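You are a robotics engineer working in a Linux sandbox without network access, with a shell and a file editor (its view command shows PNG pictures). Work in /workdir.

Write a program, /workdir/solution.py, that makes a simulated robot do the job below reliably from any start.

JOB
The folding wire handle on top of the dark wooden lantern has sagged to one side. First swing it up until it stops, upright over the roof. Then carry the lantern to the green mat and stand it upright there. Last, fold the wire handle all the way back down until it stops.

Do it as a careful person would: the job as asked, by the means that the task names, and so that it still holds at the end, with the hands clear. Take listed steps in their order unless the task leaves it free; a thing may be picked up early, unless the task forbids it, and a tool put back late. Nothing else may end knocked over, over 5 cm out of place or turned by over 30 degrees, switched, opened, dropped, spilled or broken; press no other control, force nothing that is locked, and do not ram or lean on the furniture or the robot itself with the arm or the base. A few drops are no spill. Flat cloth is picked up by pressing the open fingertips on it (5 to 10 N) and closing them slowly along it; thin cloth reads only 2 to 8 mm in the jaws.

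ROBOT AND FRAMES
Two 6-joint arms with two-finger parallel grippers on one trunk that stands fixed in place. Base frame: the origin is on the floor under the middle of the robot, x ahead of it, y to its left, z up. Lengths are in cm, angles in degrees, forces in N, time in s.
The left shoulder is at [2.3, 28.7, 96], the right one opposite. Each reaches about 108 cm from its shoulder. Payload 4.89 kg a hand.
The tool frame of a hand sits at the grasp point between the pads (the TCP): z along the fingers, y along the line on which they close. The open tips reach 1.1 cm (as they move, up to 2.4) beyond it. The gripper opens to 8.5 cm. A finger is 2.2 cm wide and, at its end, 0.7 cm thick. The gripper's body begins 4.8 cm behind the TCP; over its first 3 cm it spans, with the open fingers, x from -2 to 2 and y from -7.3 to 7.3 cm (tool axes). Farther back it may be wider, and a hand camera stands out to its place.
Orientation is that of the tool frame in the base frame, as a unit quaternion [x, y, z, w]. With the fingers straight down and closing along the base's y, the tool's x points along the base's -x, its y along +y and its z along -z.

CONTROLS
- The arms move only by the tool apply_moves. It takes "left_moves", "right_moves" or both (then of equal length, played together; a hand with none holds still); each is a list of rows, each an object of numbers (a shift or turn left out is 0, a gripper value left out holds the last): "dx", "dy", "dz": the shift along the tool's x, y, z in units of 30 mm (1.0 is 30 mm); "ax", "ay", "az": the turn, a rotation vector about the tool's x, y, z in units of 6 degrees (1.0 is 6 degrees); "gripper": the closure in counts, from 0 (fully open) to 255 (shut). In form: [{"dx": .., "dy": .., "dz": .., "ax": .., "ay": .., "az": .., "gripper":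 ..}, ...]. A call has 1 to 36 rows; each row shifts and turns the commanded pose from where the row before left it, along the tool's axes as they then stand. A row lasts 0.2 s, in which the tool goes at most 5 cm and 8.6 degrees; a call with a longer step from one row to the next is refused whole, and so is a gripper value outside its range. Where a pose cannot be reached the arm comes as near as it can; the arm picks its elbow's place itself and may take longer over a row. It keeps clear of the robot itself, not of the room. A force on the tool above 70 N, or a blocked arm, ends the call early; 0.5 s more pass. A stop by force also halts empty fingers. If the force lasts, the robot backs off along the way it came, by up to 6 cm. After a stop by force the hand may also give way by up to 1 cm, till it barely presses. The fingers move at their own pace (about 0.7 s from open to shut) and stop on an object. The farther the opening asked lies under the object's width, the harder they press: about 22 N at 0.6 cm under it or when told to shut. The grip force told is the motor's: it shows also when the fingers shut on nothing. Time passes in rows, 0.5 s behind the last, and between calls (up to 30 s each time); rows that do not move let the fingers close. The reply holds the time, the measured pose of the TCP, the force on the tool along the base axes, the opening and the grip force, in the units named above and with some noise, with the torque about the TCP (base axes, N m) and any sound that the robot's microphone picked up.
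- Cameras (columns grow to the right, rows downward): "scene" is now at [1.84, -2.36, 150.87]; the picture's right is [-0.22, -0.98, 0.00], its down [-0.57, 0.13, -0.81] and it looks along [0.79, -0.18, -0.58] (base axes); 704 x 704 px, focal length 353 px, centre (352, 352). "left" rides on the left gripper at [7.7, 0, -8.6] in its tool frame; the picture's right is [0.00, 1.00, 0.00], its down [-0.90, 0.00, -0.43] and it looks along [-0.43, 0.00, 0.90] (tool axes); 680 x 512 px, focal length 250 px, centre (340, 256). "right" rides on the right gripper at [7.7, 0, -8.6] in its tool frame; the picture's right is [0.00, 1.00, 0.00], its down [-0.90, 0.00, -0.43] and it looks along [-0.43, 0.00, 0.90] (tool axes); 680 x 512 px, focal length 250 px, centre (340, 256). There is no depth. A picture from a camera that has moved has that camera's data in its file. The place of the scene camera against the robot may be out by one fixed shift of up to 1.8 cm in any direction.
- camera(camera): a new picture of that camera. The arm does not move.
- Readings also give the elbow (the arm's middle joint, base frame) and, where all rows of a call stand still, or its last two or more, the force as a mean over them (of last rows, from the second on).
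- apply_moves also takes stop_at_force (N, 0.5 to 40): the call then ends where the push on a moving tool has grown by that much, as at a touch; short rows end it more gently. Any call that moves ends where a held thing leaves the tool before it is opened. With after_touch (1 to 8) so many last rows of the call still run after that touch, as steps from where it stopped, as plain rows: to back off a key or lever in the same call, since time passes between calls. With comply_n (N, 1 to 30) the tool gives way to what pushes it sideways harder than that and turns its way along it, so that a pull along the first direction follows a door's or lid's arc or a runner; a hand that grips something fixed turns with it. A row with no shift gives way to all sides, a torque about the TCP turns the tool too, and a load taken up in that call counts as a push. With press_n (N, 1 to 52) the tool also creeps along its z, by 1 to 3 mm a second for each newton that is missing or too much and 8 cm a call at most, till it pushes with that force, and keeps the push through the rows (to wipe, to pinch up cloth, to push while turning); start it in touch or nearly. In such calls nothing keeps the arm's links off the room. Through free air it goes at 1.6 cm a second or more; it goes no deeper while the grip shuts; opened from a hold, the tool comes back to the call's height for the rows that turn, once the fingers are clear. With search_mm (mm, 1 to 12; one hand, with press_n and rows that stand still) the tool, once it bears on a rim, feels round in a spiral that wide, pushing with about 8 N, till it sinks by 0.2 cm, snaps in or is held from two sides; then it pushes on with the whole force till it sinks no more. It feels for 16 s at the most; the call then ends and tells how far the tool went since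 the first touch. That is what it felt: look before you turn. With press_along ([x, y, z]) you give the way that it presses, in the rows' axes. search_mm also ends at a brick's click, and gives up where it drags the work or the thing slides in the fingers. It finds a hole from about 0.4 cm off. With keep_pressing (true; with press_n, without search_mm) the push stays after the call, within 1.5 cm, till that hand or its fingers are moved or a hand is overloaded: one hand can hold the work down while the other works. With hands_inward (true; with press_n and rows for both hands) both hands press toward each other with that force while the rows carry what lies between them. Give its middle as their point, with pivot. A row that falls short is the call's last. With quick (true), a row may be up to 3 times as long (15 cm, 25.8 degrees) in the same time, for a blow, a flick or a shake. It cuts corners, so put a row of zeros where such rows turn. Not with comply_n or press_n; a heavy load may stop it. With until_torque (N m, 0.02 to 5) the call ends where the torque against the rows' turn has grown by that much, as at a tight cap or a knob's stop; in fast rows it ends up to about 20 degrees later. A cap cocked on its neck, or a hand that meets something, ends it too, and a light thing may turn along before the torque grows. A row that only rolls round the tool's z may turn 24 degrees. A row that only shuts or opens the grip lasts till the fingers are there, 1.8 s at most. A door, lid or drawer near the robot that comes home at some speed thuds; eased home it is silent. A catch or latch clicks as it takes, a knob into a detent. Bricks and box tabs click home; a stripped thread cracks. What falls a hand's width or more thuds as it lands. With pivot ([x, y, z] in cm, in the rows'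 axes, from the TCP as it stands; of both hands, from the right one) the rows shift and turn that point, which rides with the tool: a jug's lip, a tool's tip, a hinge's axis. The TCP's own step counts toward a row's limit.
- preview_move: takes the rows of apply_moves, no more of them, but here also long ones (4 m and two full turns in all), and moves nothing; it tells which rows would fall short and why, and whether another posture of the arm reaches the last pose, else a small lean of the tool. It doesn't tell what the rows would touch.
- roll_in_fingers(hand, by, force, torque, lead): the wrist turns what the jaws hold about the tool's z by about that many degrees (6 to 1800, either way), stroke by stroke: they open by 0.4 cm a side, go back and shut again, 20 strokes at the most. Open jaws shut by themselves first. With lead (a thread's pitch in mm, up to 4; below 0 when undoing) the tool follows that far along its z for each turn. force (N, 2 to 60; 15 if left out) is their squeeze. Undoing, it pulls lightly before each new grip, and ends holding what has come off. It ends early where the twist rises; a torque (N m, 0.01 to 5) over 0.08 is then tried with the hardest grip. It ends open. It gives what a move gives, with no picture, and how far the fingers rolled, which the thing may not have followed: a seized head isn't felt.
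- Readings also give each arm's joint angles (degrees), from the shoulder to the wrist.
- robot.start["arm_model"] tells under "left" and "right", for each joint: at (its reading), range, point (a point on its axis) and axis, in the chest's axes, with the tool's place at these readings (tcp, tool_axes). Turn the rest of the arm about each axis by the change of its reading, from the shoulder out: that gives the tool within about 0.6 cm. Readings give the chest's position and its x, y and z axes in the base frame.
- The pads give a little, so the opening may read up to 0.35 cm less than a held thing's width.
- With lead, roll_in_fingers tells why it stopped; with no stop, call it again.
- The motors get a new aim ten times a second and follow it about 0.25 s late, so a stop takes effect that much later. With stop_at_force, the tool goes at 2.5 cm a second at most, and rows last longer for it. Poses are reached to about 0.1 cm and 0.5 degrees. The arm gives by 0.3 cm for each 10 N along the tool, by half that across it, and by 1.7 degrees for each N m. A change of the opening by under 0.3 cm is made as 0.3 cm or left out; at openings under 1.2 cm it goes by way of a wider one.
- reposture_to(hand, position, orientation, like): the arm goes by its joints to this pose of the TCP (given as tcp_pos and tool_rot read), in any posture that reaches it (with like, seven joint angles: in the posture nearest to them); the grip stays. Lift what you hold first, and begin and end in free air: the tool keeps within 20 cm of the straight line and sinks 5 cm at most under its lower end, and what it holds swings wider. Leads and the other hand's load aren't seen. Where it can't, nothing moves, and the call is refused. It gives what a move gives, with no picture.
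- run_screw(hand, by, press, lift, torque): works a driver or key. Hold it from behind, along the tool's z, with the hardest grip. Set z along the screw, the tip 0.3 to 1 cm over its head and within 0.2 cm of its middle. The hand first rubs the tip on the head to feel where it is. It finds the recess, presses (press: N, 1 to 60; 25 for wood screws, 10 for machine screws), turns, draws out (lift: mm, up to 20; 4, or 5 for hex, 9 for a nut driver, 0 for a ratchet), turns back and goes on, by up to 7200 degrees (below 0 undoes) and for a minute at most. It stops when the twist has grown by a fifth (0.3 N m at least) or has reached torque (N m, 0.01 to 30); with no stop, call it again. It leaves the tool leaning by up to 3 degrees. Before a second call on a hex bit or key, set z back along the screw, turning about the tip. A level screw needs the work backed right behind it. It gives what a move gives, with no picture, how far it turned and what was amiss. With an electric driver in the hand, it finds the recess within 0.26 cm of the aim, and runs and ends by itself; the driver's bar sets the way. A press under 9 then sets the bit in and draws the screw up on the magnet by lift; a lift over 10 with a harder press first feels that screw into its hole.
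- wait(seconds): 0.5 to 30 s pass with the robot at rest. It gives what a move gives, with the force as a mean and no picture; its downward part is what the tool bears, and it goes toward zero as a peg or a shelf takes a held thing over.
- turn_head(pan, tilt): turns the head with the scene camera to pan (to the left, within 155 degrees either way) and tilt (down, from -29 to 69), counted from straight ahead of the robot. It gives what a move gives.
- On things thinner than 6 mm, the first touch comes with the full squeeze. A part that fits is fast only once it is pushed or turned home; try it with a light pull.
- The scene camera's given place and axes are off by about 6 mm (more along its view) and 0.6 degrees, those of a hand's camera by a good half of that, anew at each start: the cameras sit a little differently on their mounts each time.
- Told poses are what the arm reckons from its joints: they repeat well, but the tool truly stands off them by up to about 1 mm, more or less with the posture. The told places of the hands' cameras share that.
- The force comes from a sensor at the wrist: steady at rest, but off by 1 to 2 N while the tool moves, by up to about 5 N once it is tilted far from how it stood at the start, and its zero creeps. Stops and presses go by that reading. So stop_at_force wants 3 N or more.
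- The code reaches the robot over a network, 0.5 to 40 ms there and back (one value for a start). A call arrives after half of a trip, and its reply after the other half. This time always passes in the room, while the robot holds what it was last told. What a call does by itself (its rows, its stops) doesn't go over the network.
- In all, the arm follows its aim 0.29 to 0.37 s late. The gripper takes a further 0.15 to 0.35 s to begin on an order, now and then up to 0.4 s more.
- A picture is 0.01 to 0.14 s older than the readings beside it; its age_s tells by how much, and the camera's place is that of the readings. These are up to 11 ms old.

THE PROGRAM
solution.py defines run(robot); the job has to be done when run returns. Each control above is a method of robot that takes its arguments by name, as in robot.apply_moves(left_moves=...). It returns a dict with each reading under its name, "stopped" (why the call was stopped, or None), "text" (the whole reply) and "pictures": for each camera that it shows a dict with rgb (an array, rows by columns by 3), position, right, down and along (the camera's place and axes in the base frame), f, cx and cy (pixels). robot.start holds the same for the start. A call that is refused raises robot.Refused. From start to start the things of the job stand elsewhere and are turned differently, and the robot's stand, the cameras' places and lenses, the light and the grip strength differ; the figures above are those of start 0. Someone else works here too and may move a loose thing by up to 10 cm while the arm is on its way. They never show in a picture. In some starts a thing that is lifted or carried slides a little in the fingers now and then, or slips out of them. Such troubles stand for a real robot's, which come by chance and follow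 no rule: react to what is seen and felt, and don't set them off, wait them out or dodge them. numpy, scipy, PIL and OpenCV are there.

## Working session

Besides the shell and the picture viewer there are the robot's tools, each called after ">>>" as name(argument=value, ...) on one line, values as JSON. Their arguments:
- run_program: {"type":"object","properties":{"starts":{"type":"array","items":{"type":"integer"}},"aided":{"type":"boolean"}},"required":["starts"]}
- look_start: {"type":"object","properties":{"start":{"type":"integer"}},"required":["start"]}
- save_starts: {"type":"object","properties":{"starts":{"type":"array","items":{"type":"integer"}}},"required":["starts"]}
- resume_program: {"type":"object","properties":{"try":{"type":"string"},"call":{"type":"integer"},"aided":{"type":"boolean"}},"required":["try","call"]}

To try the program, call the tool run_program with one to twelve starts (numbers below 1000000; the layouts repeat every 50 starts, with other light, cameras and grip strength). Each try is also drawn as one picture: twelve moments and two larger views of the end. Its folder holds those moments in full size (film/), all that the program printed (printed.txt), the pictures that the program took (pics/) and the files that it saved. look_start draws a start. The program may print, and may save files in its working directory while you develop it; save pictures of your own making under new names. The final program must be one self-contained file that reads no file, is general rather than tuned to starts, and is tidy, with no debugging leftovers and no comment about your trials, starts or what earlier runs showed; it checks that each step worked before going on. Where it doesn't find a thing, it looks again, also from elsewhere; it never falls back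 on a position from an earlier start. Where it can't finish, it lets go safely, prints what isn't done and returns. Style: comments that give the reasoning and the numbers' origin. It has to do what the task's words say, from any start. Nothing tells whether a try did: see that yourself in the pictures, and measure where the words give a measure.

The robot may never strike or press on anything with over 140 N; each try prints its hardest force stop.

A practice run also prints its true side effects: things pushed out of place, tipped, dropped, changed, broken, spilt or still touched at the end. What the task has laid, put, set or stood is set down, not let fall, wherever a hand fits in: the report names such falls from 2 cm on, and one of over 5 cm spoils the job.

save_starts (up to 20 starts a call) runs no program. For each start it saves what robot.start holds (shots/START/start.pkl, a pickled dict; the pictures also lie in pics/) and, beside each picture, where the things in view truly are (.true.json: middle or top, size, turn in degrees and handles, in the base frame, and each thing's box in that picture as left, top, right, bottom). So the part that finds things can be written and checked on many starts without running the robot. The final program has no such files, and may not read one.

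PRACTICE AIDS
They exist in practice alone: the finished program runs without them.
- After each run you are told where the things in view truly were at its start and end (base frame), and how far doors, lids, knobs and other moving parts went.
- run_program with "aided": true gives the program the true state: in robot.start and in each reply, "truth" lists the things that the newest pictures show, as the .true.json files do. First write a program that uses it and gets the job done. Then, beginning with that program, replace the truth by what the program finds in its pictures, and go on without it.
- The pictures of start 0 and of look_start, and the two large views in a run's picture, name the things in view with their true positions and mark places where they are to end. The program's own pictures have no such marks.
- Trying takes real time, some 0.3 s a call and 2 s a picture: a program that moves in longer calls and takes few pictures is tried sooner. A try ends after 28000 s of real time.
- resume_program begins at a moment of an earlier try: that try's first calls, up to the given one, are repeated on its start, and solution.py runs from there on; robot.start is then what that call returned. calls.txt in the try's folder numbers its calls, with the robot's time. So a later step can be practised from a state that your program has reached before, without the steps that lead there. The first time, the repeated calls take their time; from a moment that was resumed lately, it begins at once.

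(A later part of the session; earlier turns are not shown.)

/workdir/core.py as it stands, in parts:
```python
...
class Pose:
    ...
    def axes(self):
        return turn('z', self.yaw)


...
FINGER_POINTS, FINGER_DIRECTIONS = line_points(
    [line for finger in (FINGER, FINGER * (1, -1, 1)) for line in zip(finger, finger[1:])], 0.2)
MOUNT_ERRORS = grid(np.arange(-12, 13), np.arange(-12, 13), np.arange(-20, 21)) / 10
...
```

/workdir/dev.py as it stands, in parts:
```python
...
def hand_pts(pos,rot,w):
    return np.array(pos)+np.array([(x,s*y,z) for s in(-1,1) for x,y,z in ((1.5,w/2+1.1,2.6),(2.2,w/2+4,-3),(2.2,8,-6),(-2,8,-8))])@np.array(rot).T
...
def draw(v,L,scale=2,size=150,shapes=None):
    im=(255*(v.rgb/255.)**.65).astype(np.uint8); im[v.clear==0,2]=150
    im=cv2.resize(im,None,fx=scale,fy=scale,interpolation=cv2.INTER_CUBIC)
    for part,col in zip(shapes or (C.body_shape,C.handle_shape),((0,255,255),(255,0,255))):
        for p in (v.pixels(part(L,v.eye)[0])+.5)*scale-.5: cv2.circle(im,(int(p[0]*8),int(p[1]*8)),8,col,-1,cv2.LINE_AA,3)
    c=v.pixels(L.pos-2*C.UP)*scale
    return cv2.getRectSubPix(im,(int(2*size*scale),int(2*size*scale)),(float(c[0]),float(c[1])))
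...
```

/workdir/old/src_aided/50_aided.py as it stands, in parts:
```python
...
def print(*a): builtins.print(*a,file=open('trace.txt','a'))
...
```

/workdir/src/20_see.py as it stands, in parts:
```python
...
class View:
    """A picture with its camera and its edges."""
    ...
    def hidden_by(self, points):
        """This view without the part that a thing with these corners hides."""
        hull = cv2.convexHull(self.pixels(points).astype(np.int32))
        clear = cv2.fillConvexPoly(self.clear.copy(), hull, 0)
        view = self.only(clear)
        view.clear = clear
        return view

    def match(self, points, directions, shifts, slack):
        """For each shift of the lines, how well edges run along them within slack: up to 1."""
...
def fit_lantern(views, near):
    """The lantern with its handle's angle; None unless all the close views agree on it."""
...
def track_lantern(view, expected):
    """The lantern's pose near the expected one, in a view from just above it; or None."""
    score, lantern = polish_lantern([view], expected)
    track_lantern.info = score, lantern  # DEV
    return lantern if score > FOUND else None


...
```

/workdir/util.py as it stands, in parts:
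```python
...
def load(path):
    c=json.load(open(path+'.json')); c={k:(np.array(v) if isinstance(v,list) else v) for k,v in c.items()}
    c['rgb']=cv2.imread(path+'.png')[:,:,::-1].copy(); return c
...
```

>>> run_program(starts=[20,21,22,23,24,25,26,27,28,29,30,31])

```text
start 20: the program ran to its end; ended at 200 s after 116 calls; force stops 0; side effects: none; picture: runs/014_start20/film.png
truly, at the start (base frame, cm): lantern handle middle [78.6, 25.1, 93.4], turned to 88.0 degrees (shut 0.0, open 88.0); wooden lantern middle [80.9, 31.7, 85.6], turned -117.0 degrees; table mat top [83.0, -15.0, 75.6], turned -90.0 degrees
truly, at the end (base frame, cm): lantern handle middle [81.5, -22.0, 94.0], turned to 88.0 degrees (shut 0.0, open 88.0); wooden lantern middle [83.8, -15.4, 86.2], turned -117.0 degrees
truly, parts that move: lantern handle turns from 0 (shut) to 88 (open) degrees: 88 at the start, -8.7 to 88 on the way, 88 at the end; lantern door turns from 0 (shut) to 120 (open) degrees: 19 at the start, 18.9 to 19.1 on the way, 19.1 at the end; mousse jar lid turns from 0 (shut) to 215 (open) degrees: 196.1 at the start, 196.1 to 196.1 on the way, 196.1 at the end; lantern hook turns from 0 (shut) to 175 (open) degrees: 160 at the start, 160 to 160.1 on the way, 160.1 at the end; lighter trigger slides from 0 (shut) to 9 (open) mm: -0 at the start, -0 to -0 on the way, -0 at the end; left table drawer slides from 0 (shut) to 320 (open) mm: 0 at the start, 0 to 0 on the way, 0 at the end; right table drawer slides from 0 (shut) to 320 (open) mm: 0 at the start, 0 to 0 on the way, 0 at the end

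start 21: the program ran to its end; ended at 201 s after 118 calls; force stops 0; side effects: none; picture: runs/014_start21/film.png
truly, at the start (base frame, cm): lantern handle middle [84.4, 22.7, 93.4], turned to 88.0 degrees (shut 0.0, open 88.0); wooden lantern middle [88.0, 28.7, 85.6], turned -129.0 degrees; table mat top [78.0, -15.0, 75.6], turned -90.0 degrees
truly, at the end (base frame, cm): lantern handle middle [74.6, -21.2, 94.0], turned to 88.0 degrees (shut 0.0, open 88.0); wooden lantern middle [78.2, -15.2, 86.2], turned -129.0 degrees; table mat top [78.0, -15.0, 75.6], turned -90.0 degrees
truly, parts that move: lantern handle turns from 0 (shut) to 88 (open) degrees: 88 at the start, -4.8 to 88 on the way, 88 at the end; lantern door turns from 0 (shut) to 120 (open) degrees: 19 at the start, 19 to 19.1 on the way, 19.1 at the end; mousse jar lid turns from 0 (shut) to 215 (open) degrees: 196.1 at the start, 196.1 to 196.1 on the way, 196.1 at the end; lantern hook turns from 0 (shut) to 175 (open) degrees: 160 at the start, 160 to 160 on the way, 160 at the end; lighter trigger slides from 0 (shut) to 9 (open) mm: -0 at the start, -0 to -0 on the way, -0 at the end; left table drawer slides from 0 (shut) to 320 (open) mm: 0 at the start, 0 to 0 on the way, 0 at the end; right table drawer slides from 0 (shut) to 320 (open) mm: 0 at the start, 0 to 0 on the way, 0 at the end

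start 22: the program ran to its end; ended at 193 s after 110 calls; force stops 0; side effects: none; picture: runs/014_start22/film.png
truly, at the start (base frame, cm): lantern handle middle [76.0, 3.4, 93.4], turned to 88.0 degrees (shut 0.0, open 88.0); wooden lantern middle [82.9, 2.4, 85.6], turned 164.0 degrees; table mat top [84.9, -35.9, 75.6], turned -86.0 degrees
truly, at the end (base frame, cm): lantern handle middle [77.8, -34.6, 94.0], turned to 88.0 degrees (shut 0.0, open 88.0); wooden lantern middle [84.7, -35.7, 86.2], turned 163.0 degrees; table mat top [84.9, -35.9, 75.6], turned -86.0 degrees
truly, parts that move: lantern handle turns from 0 (shut) to 88 (open) degrees: 88 at the start, 0.4 to 88 on the way, 88 at the end; lantern door turns from 0 (shut) to 120 (open) degrees: 19 at the start, 19 to 19.1 on the way, 19 at the end; mousse jar lid turns from 0 (shut) to 215 (open) degrees: 196.1 at the start, 196.1 to 196.1 on the way, 196.1 at the end; left table drawer slides from 0 (shut) to 320 (open) mm: 0 at the start, 0 to 0 on the way, 0 at the end; lighter trigger slides from 0 (shut) to 9 (open) mm: -0 at the start, -0 to -0 on the way, -0 at the end

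start 23: the program ran to its end; ended at 203 s after 114 calls; force stops 0; side effects: none; picture: runs/014_start23/film.png
truly, at the start (base frame, cm): lantern handle middle [87.8, 12.6, 93.4], turned to 88.0 degrees (shut 0.0, open 88.0); wooden lantern middle [80.8, 12.4, 85.6], turned -6.0 degrees; table mat top [85.1, -26.4, 75.6], turned 92.0 degrees
truly, at the end (base frame, cm): lantern handle middle [91.9, -25.6, 94.0], turned to 88.0 degrees (shut 0.0, open 88.0); wooden lantern middle [84.9, -25.7, 86.2], turned -7.0 degrees; table mat top [85.1, -26.4, 75.6], turned 92.0 degrees
truly, parts that move: lantern handle turns from 0 (shut) to 88 (open) degrees: 88 at the start, -5.5 to 88 on the way, 88 at the end; lantern hook turns from 0 (shut) to 175 (open) degrees: 160 at the start, 160 to 160 on the way, 160 at the end; lantern door turns from 0 (shut) to 120 (open) degrees: 19 at the start, 18.9 to 19 on the way, 19 at the end; mousse jar lid turns from 0 (shut) to 215 (open) degrees: 196.1 at the start, 196.1 to 196.1 on the way, 196.1 at the end; lighter trigger slides from 0 (shut) to 9 (open) mm: -0 at the start, -0 to -0 on the way, -0 at the end; left table drawer slides from 0 (shut) to 320 (open) mm: 0 at the start, 0 to 0 on the way, 0 at the end; clip jar clasp turns from 0 (shut) to 140 (open) degrees: 0 at the start, 0 to 0 on the way, 0 at the end

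start 24: the program ran to its end; ended at 205 s after 114 calls; force stops 0; side effects: none; picture: runs/014_start24/film.png
truly, at the start (base frame, cm): lantern handle middle [88.0, 29.7, 93.4], turned to 88.0 degrees (shut 0.0, open 88.0); wooden lantern middle [81.1, 28.7, 85.6], turned 0.0 degrees; table mat top [83.0, -15.0, 75.6], turned -90.0 degrees
truly, at the end (base frame, cm): lantern handle middle [90.0, -13.9, 94.0], turned to 88.0 degrees (shut 0.0, open 88.0); wooden lantern middle [83.2, -15.3, 86.2], turned 4.0 degrees; table mat top [83.0, -15.0, 75.6], turned -90.0 degrees
truly, parts that move: lantern handle turns from 0 (shut) to 88 (open) degrees: 88 at the start, -9.2 to 88 on the way, 88 at the end; lantern door turns from 0 (shut) to 120 (open) degrees: 19 at the start, 19 to 19.1 on the way, 19 at the end; lantern hook turns from 0 (shut) to 175 (open) degrees: 160 at the start, 160 to 160.1 on the way, 160.1 at the end; mousse jar lid turns from 0 (shut) to 215 (open) degrees: 196.1 at the start, 196.1 to 196.1 on the way, 196.1 at the end; mousse jar clasp turns from 0 (shut) to 140 (open) degrees: 137.3 at the start, 137.3 to 137.3 on the way, 137.3 at the end; mousse jar clasp turns from 0 (shut) to 140 (open) degrees: 139.5 at the start, 139.5 to 139.5 on the way, 139.5 at the end; mousse jar clasp turns from 0 (shut) to 140 (open) degrees: 137.3 at the start, 137.3 to 137.3 on the way, 137.3 at the end; lighter trigger slides from 0 (shut) to 9 (open) mm: -0 at the start, -0 to -0 on the way, -0 at the end

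start 25: the program ran to its end; ended at 205 s after 114 calls; force stops 0; side effects: none; picture: runs/014_start25/film.png
truly, at the start (base frame, cm): lantern handle middle [80.0, 30.9, 93.4], turned to 88.0 degrees (shut 0.0, open 88.0); wooden lantern middle [80.8, 24.0, 85.6], turned 89.0 degrees; table mat top [83.0, -20.0, 75.6], turned -90.0 degrees
truly, at the end (base frame, cm): lantern handle middle [82.1, -12.3, 94.0], turned to 88.0 degrees (shut 0.0, open 88.0); wooden lantern middle [82.8, -19.2, 86.2], turned 88.0 degrees
truly, parts that move: lantern handle turns from 0 (shut) to 88 (open) degrees: 88 at the start, -1.2 to 88 on the way, 88 at the end; lantern door turns from 0 (shut) to 120 (open) degrees: 19 at the start, 18.9 to 19.1 on the way, 18.9 at the end; lantern hook turns from 0 (shut) to 175 (open) degrees: 160 at the start, 160 to 160.1 on the way, 160.1 at the end; mousse jar lid turns from 0 (shut) to 215 (open) degrees: 196.1 at the start, 196.1 to 196.1 on the way, 196.1 at the end; lighter trigger slides from 0 (shut) to 9 (open) mm: -0 at the start, -0 to -0 on the way, -0 at the end; left table drawer slides from 0 (shut) to 320 (open) mm: 0 at the start, 0 to 0 on the way, 0 at the end

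start 26: the program ran to its end; ended at 273 s after 147 calls; force stops 0; side effects: none; picture: runs/014_start26/film.png
truly, at the start (base frame, cm): lantern handle middle [83.8, 21.6, 93.4], turned to 88.0 degrees (shut 0.0, open 88.0); wooden lantern middle [80.0, 15.7, 85.6], turned 49.0 degrees; table mat top [83.0, -20.0, 75.6], turned -90.0 degrees
truly, at the end (base frame, cm): lantern handle middle [86.9, -13.8, 94.0], turned to 88.0 degrees (shut 0.0, open 88.0); wooden lantern middle [82.8, -19.5, 86.2], turned 46.0 degrees; table mat top [83.0, -20.0, 75.6], turned -90.0 degrees
truly, parts that move: lantern handle turns from 0 (shut) to 88 (open) degrees: 88 at the start, -6.2 to 88 on the way, 88 at the end; lantern door turns from 0 (shut) to 120 (open) degrees: 19 at the start, 17.6 to 19 on the way, 17.6 at the end; lantern hook turns from 0 (shut) to 175 (open) degrees: 160 at the start, 160 to 160.1 on the way, 160.1 at the end; mousse jar lid turns from 0 (shut) to 215 (open) degrees: 196.1 at the start, 196.1 to 196.1 on the way, 196.1 at the end; lighter trigger slides from 0 (shut) to 9 (open) mm: -0 at the start, -0 to -0 on the way, -0 at the end; left table drawer slides from 0 (shut) to 320 (open) mm: 0 at the start, 0 to 0 on the way, 0 at the end

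start 27: the program ran to its end; ended at 201 s after 108 calls; force stops 0; side effects: none; picture: runs/014_start27/film.png
truly, at the start (base frame, cm): lantern handle middle [85.7, 19.6, 93.4], turned to 88.0 degrees (shut 0.0, open 88.0); wooden lantern middle [91.8, 16.1, 85.6], turned 142.0 degrees; table mat top [88.0, -15.0, 75.6], turned -90.0 degrees
truly, at the end (base frame, cm): lantern handle middle [81.5, -12.3, 94.0], turned to 88.0 degrees (shut 0.0, open 88.0); wooden lantern middle [87.7, -15.5, 86.2], turned 144.0 degrees; table mat top [88.0, -15.0, 75.6], turned -90.0 degrees
truly, parts that move: lantern handle turns from 0 (shut) to 88 (open) degrees: 88 at the start, 1.3 to 88 on the way, 88 at the end; lantern door turns from 0 (shut) to 120 (open) degrees: 19 at the start, 19 to 19.3 on the way, 19.3 at the end; mousse jar lid turns from 0 (shut) to 215 (open) degrees: 196.1 at the start, 196.1 to 196.1 on the way, 196.1 at the end; mousse jar clasp turns from 0 (shut) to 140 (open) degrees: 139.5 at the start, 139.5 to 139.5 on the way, 139.5 at the end; left table drawer slides from 0 (shut) to 320 (open) mm: 0 at the start, 0 to 0 on the way, 0 at the end; lighter trigger slides from 0 (shut) to 9 (open) mm: -0 at the start, -0 to -0 on the way, -0 at the end

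start 28: the program ran to its end; ended at 220 s after 120 calls; force stops 0; side effects: none; picture: runs/014_start28/film.png
truly, at the start (base frame, cm): lantern handle middle [92.5, 34.3, 93.4], turned to 88.0 degrees (shut 0.0, open 88.0); wooden lantern middle [85.7, 32.8, 85.6], turned 4.0 degrees; table mat top [83.0, -15.0, 75.6], turned -90.0 degrees
truly, at the end (base frame, cm): lantern handle middle [90.3, -12.9, 94.0], turned to 88.0 degrees (shut 0.0, open 88.0); wooden lantern middle [83.5, -14.5, 86.2], turned 4.0 degrees; table mat top [83.0, -15.0, 75.6], turned -90.0 degrees
truly, parts that move: lantern handle turns from 0 (shut) to 88 (open) degrees: 88 at the start, -9.9 to 88 on the way, 88 at the end; lantern door turns from 0 (shut) to 120 (open) degrees: 19 at the start, 18.8 to 19 on the way, 18.9 at the end; mousse jar lid turns from 0 (shut) to 215 (open) degrees: 196.1 at the start, 196.1 to 196.1 on the way, 196.1 at the end; lantern hook turns from 0 (shut) to 175 (open) degrees: 160 at the start, 160 to 160 on the way, 160 at the end; mousse jar clasp turns from 0 (shut) to 140 (open) degrees: 139.5 at the start, 139.5 to 139.5 on the way, 139.5 at the end; lighter trigger slides from 0 (shut) to 9 (open) mm: -0 at the start, -0 to -0 on the way, -0 at the end; left table drawer slides from 0 (shut) to 320 (open) mm: 0 at the start, 0 to 0 on the way, 0 at the end; clip jar clasp turns from 0 (shut) to 140 (open) degrees: 0 at the start, 0 to 0 on the way, 0 at the end

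start 29: the program ran to its end; ended at 198 s after 108 calls; force stops 0; side effects: none; picture: runs/014_start29/film.png
truly, at the start (base frame, cm): lantern handle middle [78.3, 2.6, 93.4], turned to 88.0 degrees (shut 0.0, open 88.0); wooden lantern middle [74.0, 8.1, 85.6], turned -60.0 degrees; table mat top [78.0, -20.0, 75.6], turned -90.0 degrees
truly, at the end (base frame, cm): lantern handle middle [82.5, -25.4, 94.0], turned to 88.0 degrees (shut 0.0, open 88.0); wooden lantern middle [78.4, -19.7, 86.2], turned -62.0 degrees; table mat top [78.0, -20.0, 75.6], turned -90.0 degrees
truly, parts that move: lantern handle turns from 0 (shut) to 88 (open) degrees: 88 at the start, -1.8 to 88 on the way, 88 at the end; lantern door turns from 0 (shut) to 120 (open) degrees: 19 at the start, 19 to 19.1 on the way, 19 at the end; lantern hook turns from 0 (shut) to 175 (open) degrees: 160 at the start, 160 to 160.1 on the way, 160.1 at the end; lighter trigger slides from 0 (shut) to 9 (open) mm: -0 at the start, -0 to -0 on the way, -0 at the end; left table drawer slides from 0 (shut) to 320 (open) mm: 0 at the start, 0 to 0 on the way, 0 at the end; mousse jar lid turns from 0 (shut) to 215 (open) degrees: 196.1 at the start, 196.1 to 196.1 on the way, 196.1 at the end

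start 30: the program ran to its end; ended at 197 s after 106 calls; force stops 0; side effects: none; picture: runs/014_start30/film.png
truly, at the start (base frame, cm): lantern handle middle [68.6, 1.9, 93.4], turned to 88.0 degrees (shut 0.0, open 88.0); wooden lantern middle [75.6, 2.7, 85.6], turned 179.0 degrees; table mat top [83.0, -25.0, 75.6], turned -90.0 degrees
truly, at the end (base frame, cm): lantern handle middle [75.7, -25.5, 94.0], turned to 88.0 degrees (shut 0.0, open 88.0); wooden lantern middle [82.7, -24.7, 86.2], turned 179.0 degrees; table mat top [83.0, -25.0, 75.6], turned -90.0 degrees
truly, parts that move: lantern handle turns from 0 (shut) to 88 (open) degrees: 88 at the start, -1.8 to 88 on the way, 88 at the end; lantern door turns from 0 (shut) to 120 (open) degrees: 19 at the start, 19 to 19.1 on the way, 19 at the end; mousse jar lid turns from 0 (shut) to 215 (open) degrees: 196.1 at the start, 196.1 to 196.1 on the way, 196.1 at the end; left table drawer slides from 0 (shut) to 320 (open) mm: 0 at the start, 0 to 0 on the way, 0 at the end; lighter trigger slides from 0 (shut) to 9 (open) mm: -0 at the start, -0 to -0 on the way, -0 at the end; lantern hook turns from 0 (shut) to 175 (open) degrees: 160 at the start, 160 to 160.1 on the way, 160.1 at the end

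start 31: the program ran to its end; ended at 326 s after 142 calls; force stops 0; side effects: none; picture: runs/014_start31/film.png
truly, at the start (base frame, cm): lantern handle middle [73.2, 0.4, 93.4], turned to 88.0 degrees (shut 0.0, open 88.0); wooden lantern middle [71.5, 7.2, 85.6], turned -84.0 degrees; table mat top [78.0, -20.0, 75.6], turned -90.0 degrees; lantern hook middle [66.0, 16.0, 85.4], turned to 160.0 degrees (shut 0.0, open 175.0); lantern door middle [71.0, 13.4, 84.2], turned to 19.0 degrees (shut 0.0, open 120.0)
truly, at the end (base frame, cm): lantern handle middle [76.0, -4.4, 94.0], turned to 88.0 degrees (shut 0.0, open 88.0); wooden lantern middle [74.2, 2.0, 85.9], turned -83.0 degrees; table mat top [78.0, -20.0, 75.6], turned -90.0 degrees
truly, parts that move: lantern handle turns from 0 (shut) to 88 (open) degrees: 88 at the start, -0.4 to 88 on the way, 88 at the end; lantern hook turns from 0 (shut) to 175 (open) degrees: 160 at the start, 160 to 160 on the way, 160 at the end; lantern door turns from 0 (shut) to 120 (open) degrees: 19 at the start, 19 to 31.3 on the way, 31.3 at the end; left table drawer slides from 0 (shut) to 320 (open) mm: 0 at the start, 0 to 0 on the way, 0 at the end; lighter trigger slides from 0 (shut) to 9 (open) mm: -0 at the start, -0 to -0 on the way, -0 at the end; mousse jar lid turns from 0 (shut) to 215 (open) degrees: 196.1 at the start, 196.1 to 196.1 on the way, 196.1 at the end
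Stopped: the handle does not stay upright. Not done: stand the lantern on the mat; fold the handle down.
```

```bash
cd /workdir && ls runs/014_start31 runs/014_start31/pics | grep -v json | tr '\n' ' '; echo; cut -c1-150 runs/014_start31/calls.txt | sed -n '44,145p'
```

```text
runs/014_start31: calls.txt film film.png pics printed.txt solution.py  runs/014_start31/pics: 000_left.png 000_right.png 000_scene.png 005_scene.png 007_left.png 010_left.png 016_right.png 048_left.png 051_left.png 057_right.png 062_right.png 064_right.png 067_right.png 077_left.png 079_left.png 084_right.png 089_left.png 092_left.png 097_right.png 102_left.png 104_left.png 109_right.png 114_left.png 116_left.png 121_right.png 126_left.png 128_left.png 133_right.png 137_left.png 140_left.png 144_right.png 149_left.png 151_left.png 156_right.png 160_left.png 163_left.png 167_right.png 172_left.png 174_left.png 
44 95.6 s apply_moves
45 96.8 s apply_moves
46 98.9 s apply_moves
47 98.9 s camera
48 101.3 s apply_moves
49 101.3 s camera
50 104.2 s apply_moves
51 104.2 s camera
52 106.9 s apply_moves
53 108.1 s apply_moves
54 110.4 s apply_moves
55 112.6 s apply_moves
56 113.7 s apply_moves
57 117.3 s apply_moves
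58 120.6 s apply_moves
59 120.6 s camera
60 123.4 s apply_moves
61 123.4 s camera
62 131.5 s apply_moves
63 134.9 s apply_moves
64 136.6 s apply_moves
65 136.6 s camera
66 138.9 s apply_moves
67 142.2 s apply_moves
68 145.4 s apply_moves
69 145.4 s camera
70 148.1 s apply_moves
71 148.2 s camera
72 156.1 s apply_moves
73 159.4 s apply_moves
74 161.0 s apply_moves
75 161.1 s camera
76 163.2 s apply_moves
77 166.4 s apply_moves
78 169.7 s apply_moves
79 169.7 s camera
80 172.4 s apply_moves
81 172.4 s camera
82 180.0 s apply_moves
83 183.4 s apply_moves
84 185.1 s apply_moves
85 185.1 s camera
86 187.2 s apply_moves
87 190.5 s apply_moves
88 193.7 s apply_moves
89 193.8 s camera
90 196.5 s apply_moves
91 196.5 s camera
92 204.9 s apply_moves
93 208.1 s apply_moves
94 209.8 s apply_moves
95 209.8 s camera
96 212.0 s apply_moves
97 215.2 s apply_moves
98 218.5 s apply_moves
99 218.5 s camera
100 221.2 s apply_moves
101 221.3 s camera
102 229.2 s apply_moves
103 232.4 s apply_moves
104 234.1 s apply_moves
105 234.1 s camera
106 236.2 s apply_moves
107 239.4 s apply_moves
108 242.7 s apply_moves
109 242.7 s camera
110 245.4 s apply_moves
111 245.5 s camera
112 253.3 s apply_moves
113 256.6 s apply_moves
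114 258.2 s apply_moves
115 258.3 s camera
116 260.4 s apply_moves
117 263.6 s apply_moves
118 266.9 s apply_moves
119 266.9 s camera
120 269.6 s apply_moves
121 269.6 s camera
122 277.8 s apply_moves
123 281.1 s apply_moves
124 282.7 s apply_moves
125 282.8 s camera
126 284.9 s apply_moves
127 288.2 s apply_moves
128 291.4 s apply_moves
129 291.5 s camera
130 294.2 s apply_moves
131 294.2 s camera
132 302.7 s apply_moves
133 306.1 s apply_moves
134 307.8 s apply_moves
135 307.8 s camera
136 309.9 s apply_moves
137 313.1 s apply_moves
138 316.4 s apply_moves
139 316.4 s camera
140 319.2 s apply_moves
141 319.2 s camera
142 326.4 s apply_moves
```

View /workdir/runs/014_start31/film.png

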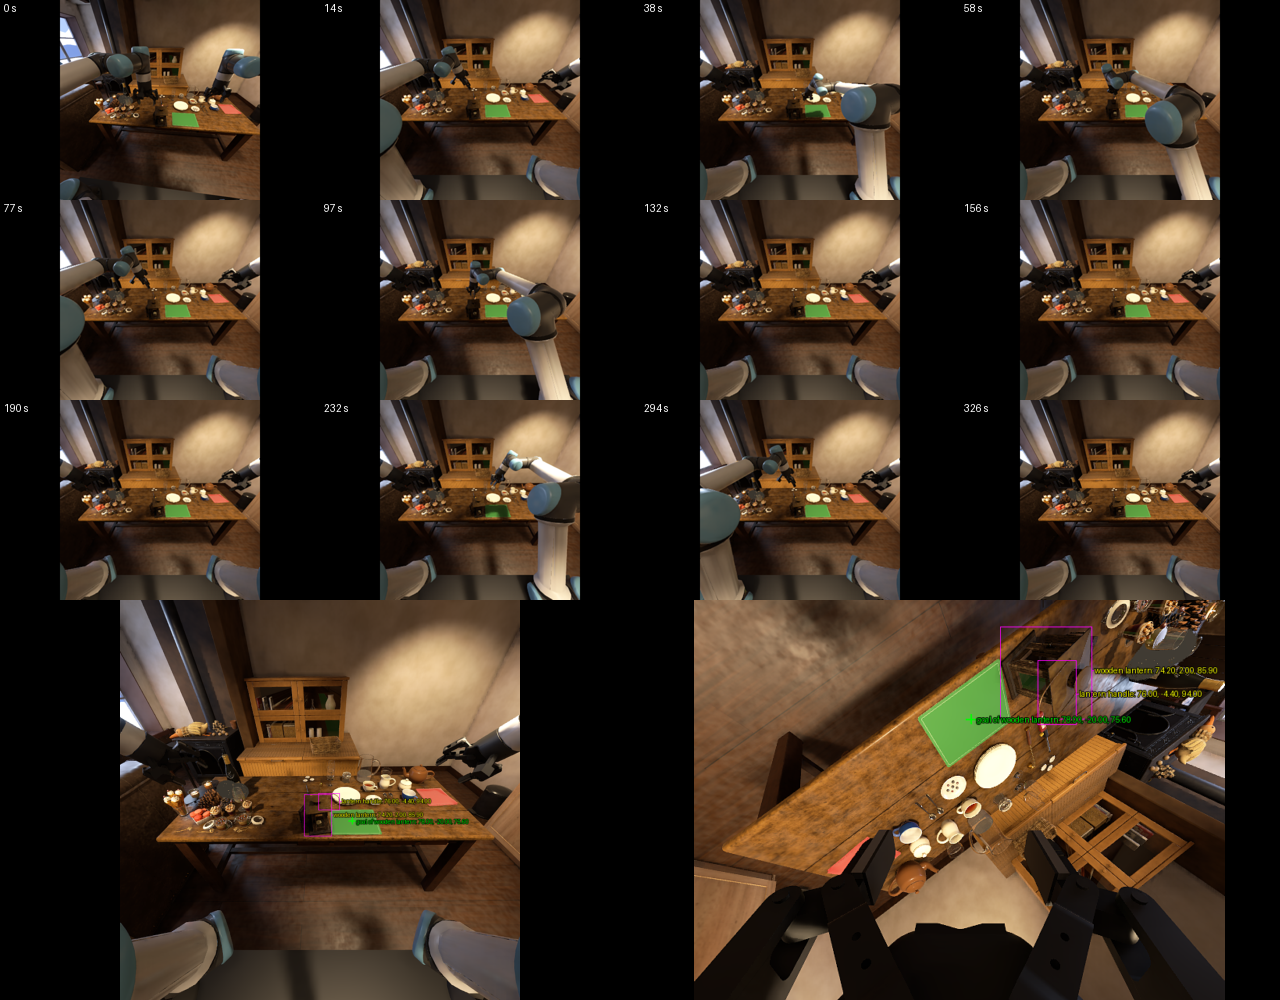

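```bash
cd /workdir && export OMP_NUM_THREADS=1 OPENBLAS_NUM_THREADS=1 && cat dev.py; cat runs/014_start31/pics/084_right.json; ls runs/010_start105/pics | head -8; cat t16.py
```

```text
import util, numpy as np, cv2, json, time, sys, glob
from util import load, true_pose, all_pics, run_pics, save, tile
from dataclasses import replace
import core as C
np.set_printoptions(precision=2,suppress=True,linewidth=160)
cv2.setNumThreads(1)
def hand_pts(pos,rot,w):
    return np.array(pos)+np.array([(x,s*y,z) for s in(-1,1) for x,y,z in ((1.5,w/2+1.1,2.6),(2.2,w/2+4,-3),(2.2,8,-6),(-2,8,-8))])@np.array(rot).T
import os,pickle
CAL=pickle.load(open('cal2.pkl','rb')) if os.path.exists('cal2.pkl') else {}
def mount(run,cam):
    if (run,cam) not in CAL:
        S=0
        for l in [l for l in run_pics(run) if l['cam']==cam and l['arms'][cam][2]>8.4][:5]:
            pos,rot,w=l['arms'][cam]; rot=np.array(rot)
            S=S+C.View(load(l['file'])).match(C.FINGER_POINTS@rot.T+pos,C.FINGER_DIRECTIONS@rot.T,C.MOUNT_ERRORS@rot.T,.07)
        CAL[run,cam]=C.MOUNT_ERRORS[S.argmax()].copy(); pickle.dump(CAL,open('cal2.tmp%d'%os.getpid(),'wb')); os.replace('cal2.tmp%d'%os.getpid(),'cal2.pkl')
    return CAL[run,cam]
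def view(l):
    v=C.View(load(l['file']))
    if l['cam']!='scene':
        v.eye-=np.array(l['arms'][l['cam']][1])@mount(l['file'].split('/pics')[0],l['cam']); v=v.hidden_by(hand_pts(*l['arms'][l['cam']]))
    return v
def truth(l): return C.Pose(*true_pose(l))
def draw(v,L,scale=2,size=150,shapes=None):
    im=(255*(v.rgb/255.)**.65).astype(np.uint8); im[v.clear==0,2]=150
    im=cv2.resize(im,None,fx=scale,fy=scale,interpolation=cv2.INTER_CUBIC)
    for part,col in zip(shapes or (C.body_shape,C.handle_shape),((0,255,255),(255,0,255))):
        for p in (v.pixels(part(L,v.eye)[0])+.5)*scale-.5: cv2.circle(im,(int(p[0]*8),int(p[1]*8)),8,col,-1,cv2.LINE_AA,3)
    c=v.pixels(L.pos-2*C.UP)*scale
    return cv2.getRectSubPix(im,(int(2*size*scale),int(2*size*scale)),(float(c[0]),float(c[1])))
def pairs(pat='runs/00[67]*'):
    A=[l for l in all_pics(pat) if l['tag']=='look' and l['cam']!='scene']
    return list(zip(A[::2],A[1::2]))
{"position": [70.25, -18.49, 107.41], "right": [-0.3076, 0.8528, 0.4222], "down": [0.8479, 0.0442, 0.5283], "along": [0.4318, 0.5204, -0.7366], "f": 249.7, "cx": 340.0, "cy": 256.0, "age_s": 0.025}000_left.json
000_left.png
000_right.json
000_right.png
000_scene.json
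000_scene.png
005_scene.json
005_scene.png
from dev import *
from collections import Counter
rng=np.random.default_rng(1); R={}
P=[p for p in pairs('runs/00[89]*')][int(sys.argv[1])::2]
for a,b in P:
    assert a['run']==b['run'] and a['cam']==b['cam']
    vs=[view(a),view(b)]; T=truth(b); xy=T.pos[:2]+rng.uniform(-6,6,2)
    for z,step in ((93.4,1),(93.4,.75),(T.pos[2]+2,1)):
        r=C.search(vs,C.body_shape,np.r_[xy,z]+C.NEARBY,step,8)
        ok=[np.linalg.norm((p.pos-T.pos)[:2])<3.5 and abs((p.yaw-T.yaw+90)%180-90)<7 for p in r]
        R.setdefault((z==93.4,step),Counter())[ok.index(True) if any(ok) else 9]+=1
for k,c in R.items(): print(k,sorted(c.items()))
```

```bash
cd /workdir && python3 -c "
import cv2,numpy as np
d='runs/014_start31/pics/'
im=[cv2.imread(d+n+'.png') for n in ('067_right','077_left','079_left','084_right')]
cv2.imwrite('pics/f31.png',np.vstack([np.hstack(im[:2]),np.hstack(im[2:])]))"
```

```text
(no output)
```

View /workdir/pics/f31.png

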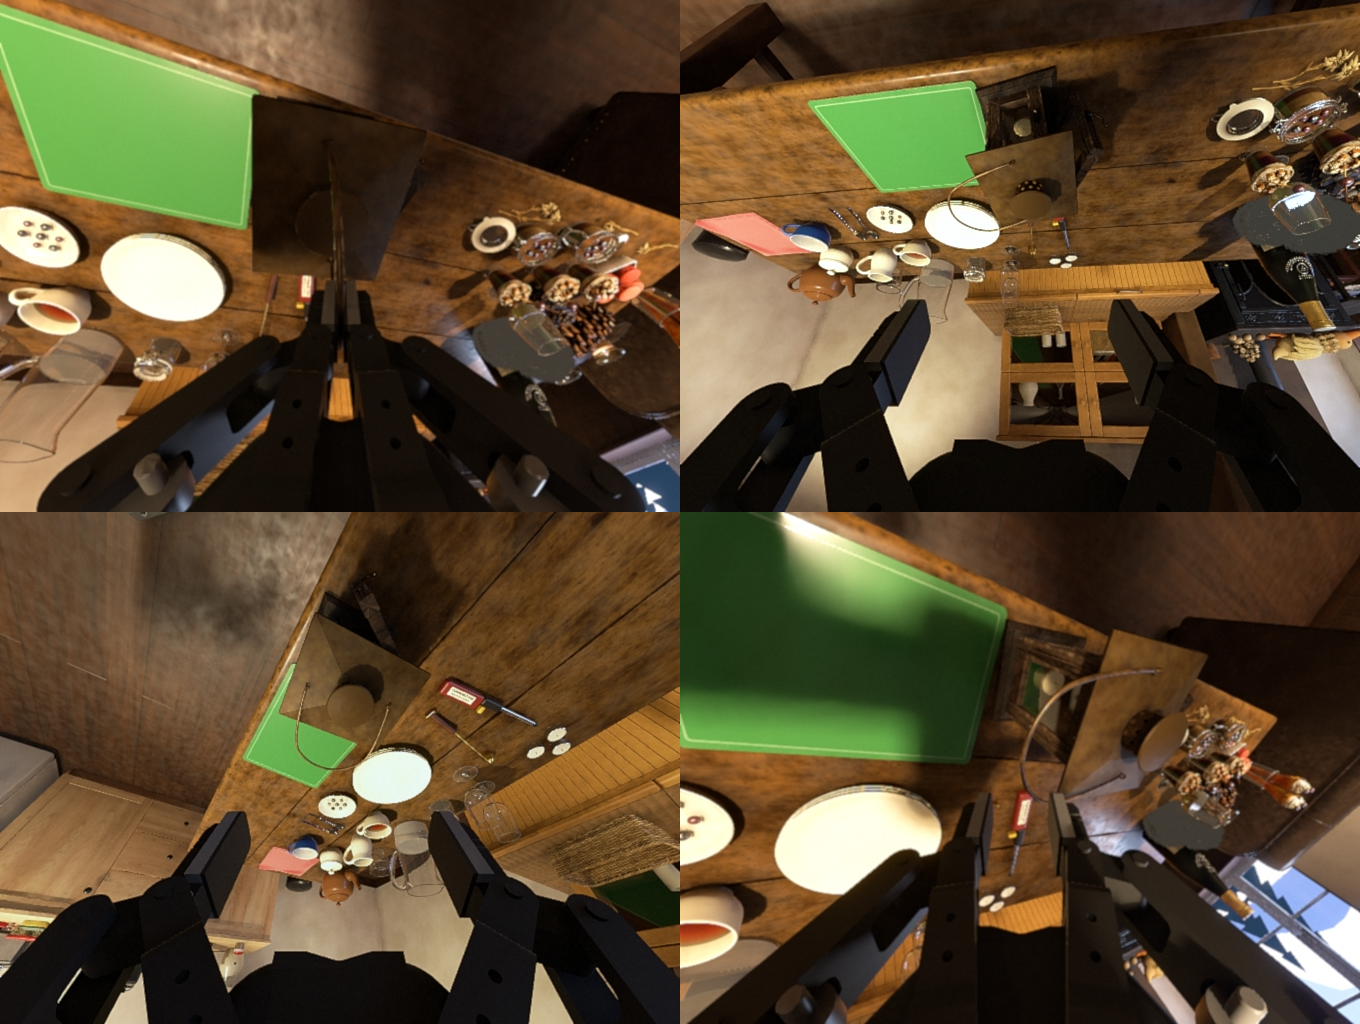

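```bash
cd /workdir && export OMP_NUM_THREADS=1 OPENBLAS_NUM_THREADS=1 && cat > raw.py <<'E'
from dev import *
CAM=np.array([[0,1,0],[-.9,0,-.43],[-.43,0,.9]]).T; CAM=CAM/np.linalg.norm(CAM,axis=0)
def tool(v):
    rot=v.axes@CAM.T; return v.eye-rot@C.HAND_CAMERA,rot
M={}
def rawview(run,name,w):
    cam=name.split('_')[1]
    if (run,cam) not in M:
        v=C.View(load(f'{run}/pics/000_{cam}.png')); pos,rot=tool(v)
        M[run,cam]=C.MOUNT_ERRORS[(v.match(C.FINGER_POINTS@rot.T+pos,C.FINGER_DIRECTIONS@rot.T,C.MOUNT_ERRORS@rot.T,.07)-.01*(C.MOUNT_ERRORS**2).sum(1)).argmax()]
    v=C.View(load(f'{run}/pics/{name}.png')); pos,rot=tool(v); v.eye-=rot@M[run,cam]
    return v.hidden_by(hand_pts(pos,rot,w))
if __name__=='__main__':
    run='runs/014_start31'; T=[]
    for a,b,c in (('077_left','079_left','084_right'),('089_left','092_left','097_right'),('102_left','104_left','109_right')):
        vs=[rawview(run,a,8.5),rawview(run,b,8.5)]; h=rawview(run,c,3)
        L=C.fit_lantern(vs,np.array([74,0,93.4])); print(L,C.fit_lantern.info)
        C.track_lantern(h,L); s,P=C.track_lantern.info; print('  ',s,P,np.linalg.norm(P.pos-L.pos))
        if not T: T=[draw(vs[0],L),draw(vs[1],L),draw(h,L),draw(h,P)]
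    print(M); cv2.imwrite('pics/f31b.png',np.vstack([np.hstack(T[:2]),np.hstack(T[2:])])[...,::-1])
E
grep -n "def load" -A6 util.py; python3 raw.py
```

```text
2:def load(path):
3-    c=json.load(open(path+'.json')); c={k:(np.array(v) if isinstance(v,list) else v) for k,v in c.items()}
4-    c['rgb']=cv2.imread(path+'.png')[:,:,::-1].copy(); return c
5-def proj(c,P):
6-    d=np.asarray(P,float)-c['position']; z=d@c['along']
7-    return np.stack([c['cx']+c['f']*(d@c['right'])/z,c['cy']+c['f']*(d@c['down'])/z],-1)
8-def rect(c,o,u,v,ur,vr,res,off=0.5):Traceback (most recent call last):
  File "/workdir/raw.py", line 16, in <module>
    vs=[rawview(run,a,8.5),rawview(run,b,8.5)]; h=rawview(run,c,3)
        ~~~~~~~^^^^^^^^^^^
  File "/workdir/raw.py", line 9, in rawview
    v=C.View(load(f'{run}/pics/000_{cam}.png')); pos,rot=tool(v)
             ~~~~^^^^^^^^^^^^^^^^^^^^^^^^^^^^^
  File "/workdir/util.py", line 3, in load
    c=json.load(open(path+'.json')); c={k:(np.array(v) if isinstance(v,list) else v) for k,v in c.items()}
                ~~~~^^^^^^^^^^^^^^
FileNotFoundError: [Errno 2] No such file or directory: 'runs/014_start31/pics/000_left.png.json'
```

```bash
cd /workdir && export OMP_NUM_THREADS=1 OPENBLAS_NUM_THREADS=1 && sed -i "s/{cam}.png'/{cam}'/; s/{name}.png'/{name}'/" raw.py && python3 raw.py
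```

```text
Pose(pos=array([73.75,  2.3 , 93.7 ]), yaw=np.float64(289.50000000000006), angle=np.float64(87.0)) (np.float32(0.6938889), np.float32(0.5023284), np.float32(0.5762553))
   0.520428 Pose(pos=array([73.55,  3.35, 92.9 ]), yaw=np.float64(288.6000000000001), angle=np.float64(87.0)) 1.3351029922818658
Pose(pos=array([73.8,  2.3, 93.6]), yaw=np.float64(289.8), angle=np.float64(87.0)) (np.float32(0.70459604), np.float32(0.5179683), np.float32(0.57713497))
   0.5226768 Pose(pos=array([73.5 ,  3.45, 92.75]), yaw=np.float64(288.9), angle=np.float64(87.0)) 1.4611639196202504
Pose(pos=array([73.8,  2.3, 93.6]), yaw=np.float64(289.5), angle=np.float64(87.0)) (np.float32(0.69100785), np.float32(0.4958101), np.float32(0.5762118))
   0.5338434 Pose(pos=array([73.5,  3.5, 92.7]), yaw=np.float64(288.6), angle=np.float64(87.0)) 1.529705854077838
{('runs/014_start31', 'left'): array([ 0.1,  0. , -0.4]), ('runs/014_start31', 'right'): array([-0.2,  0. ,  0.4])}
```

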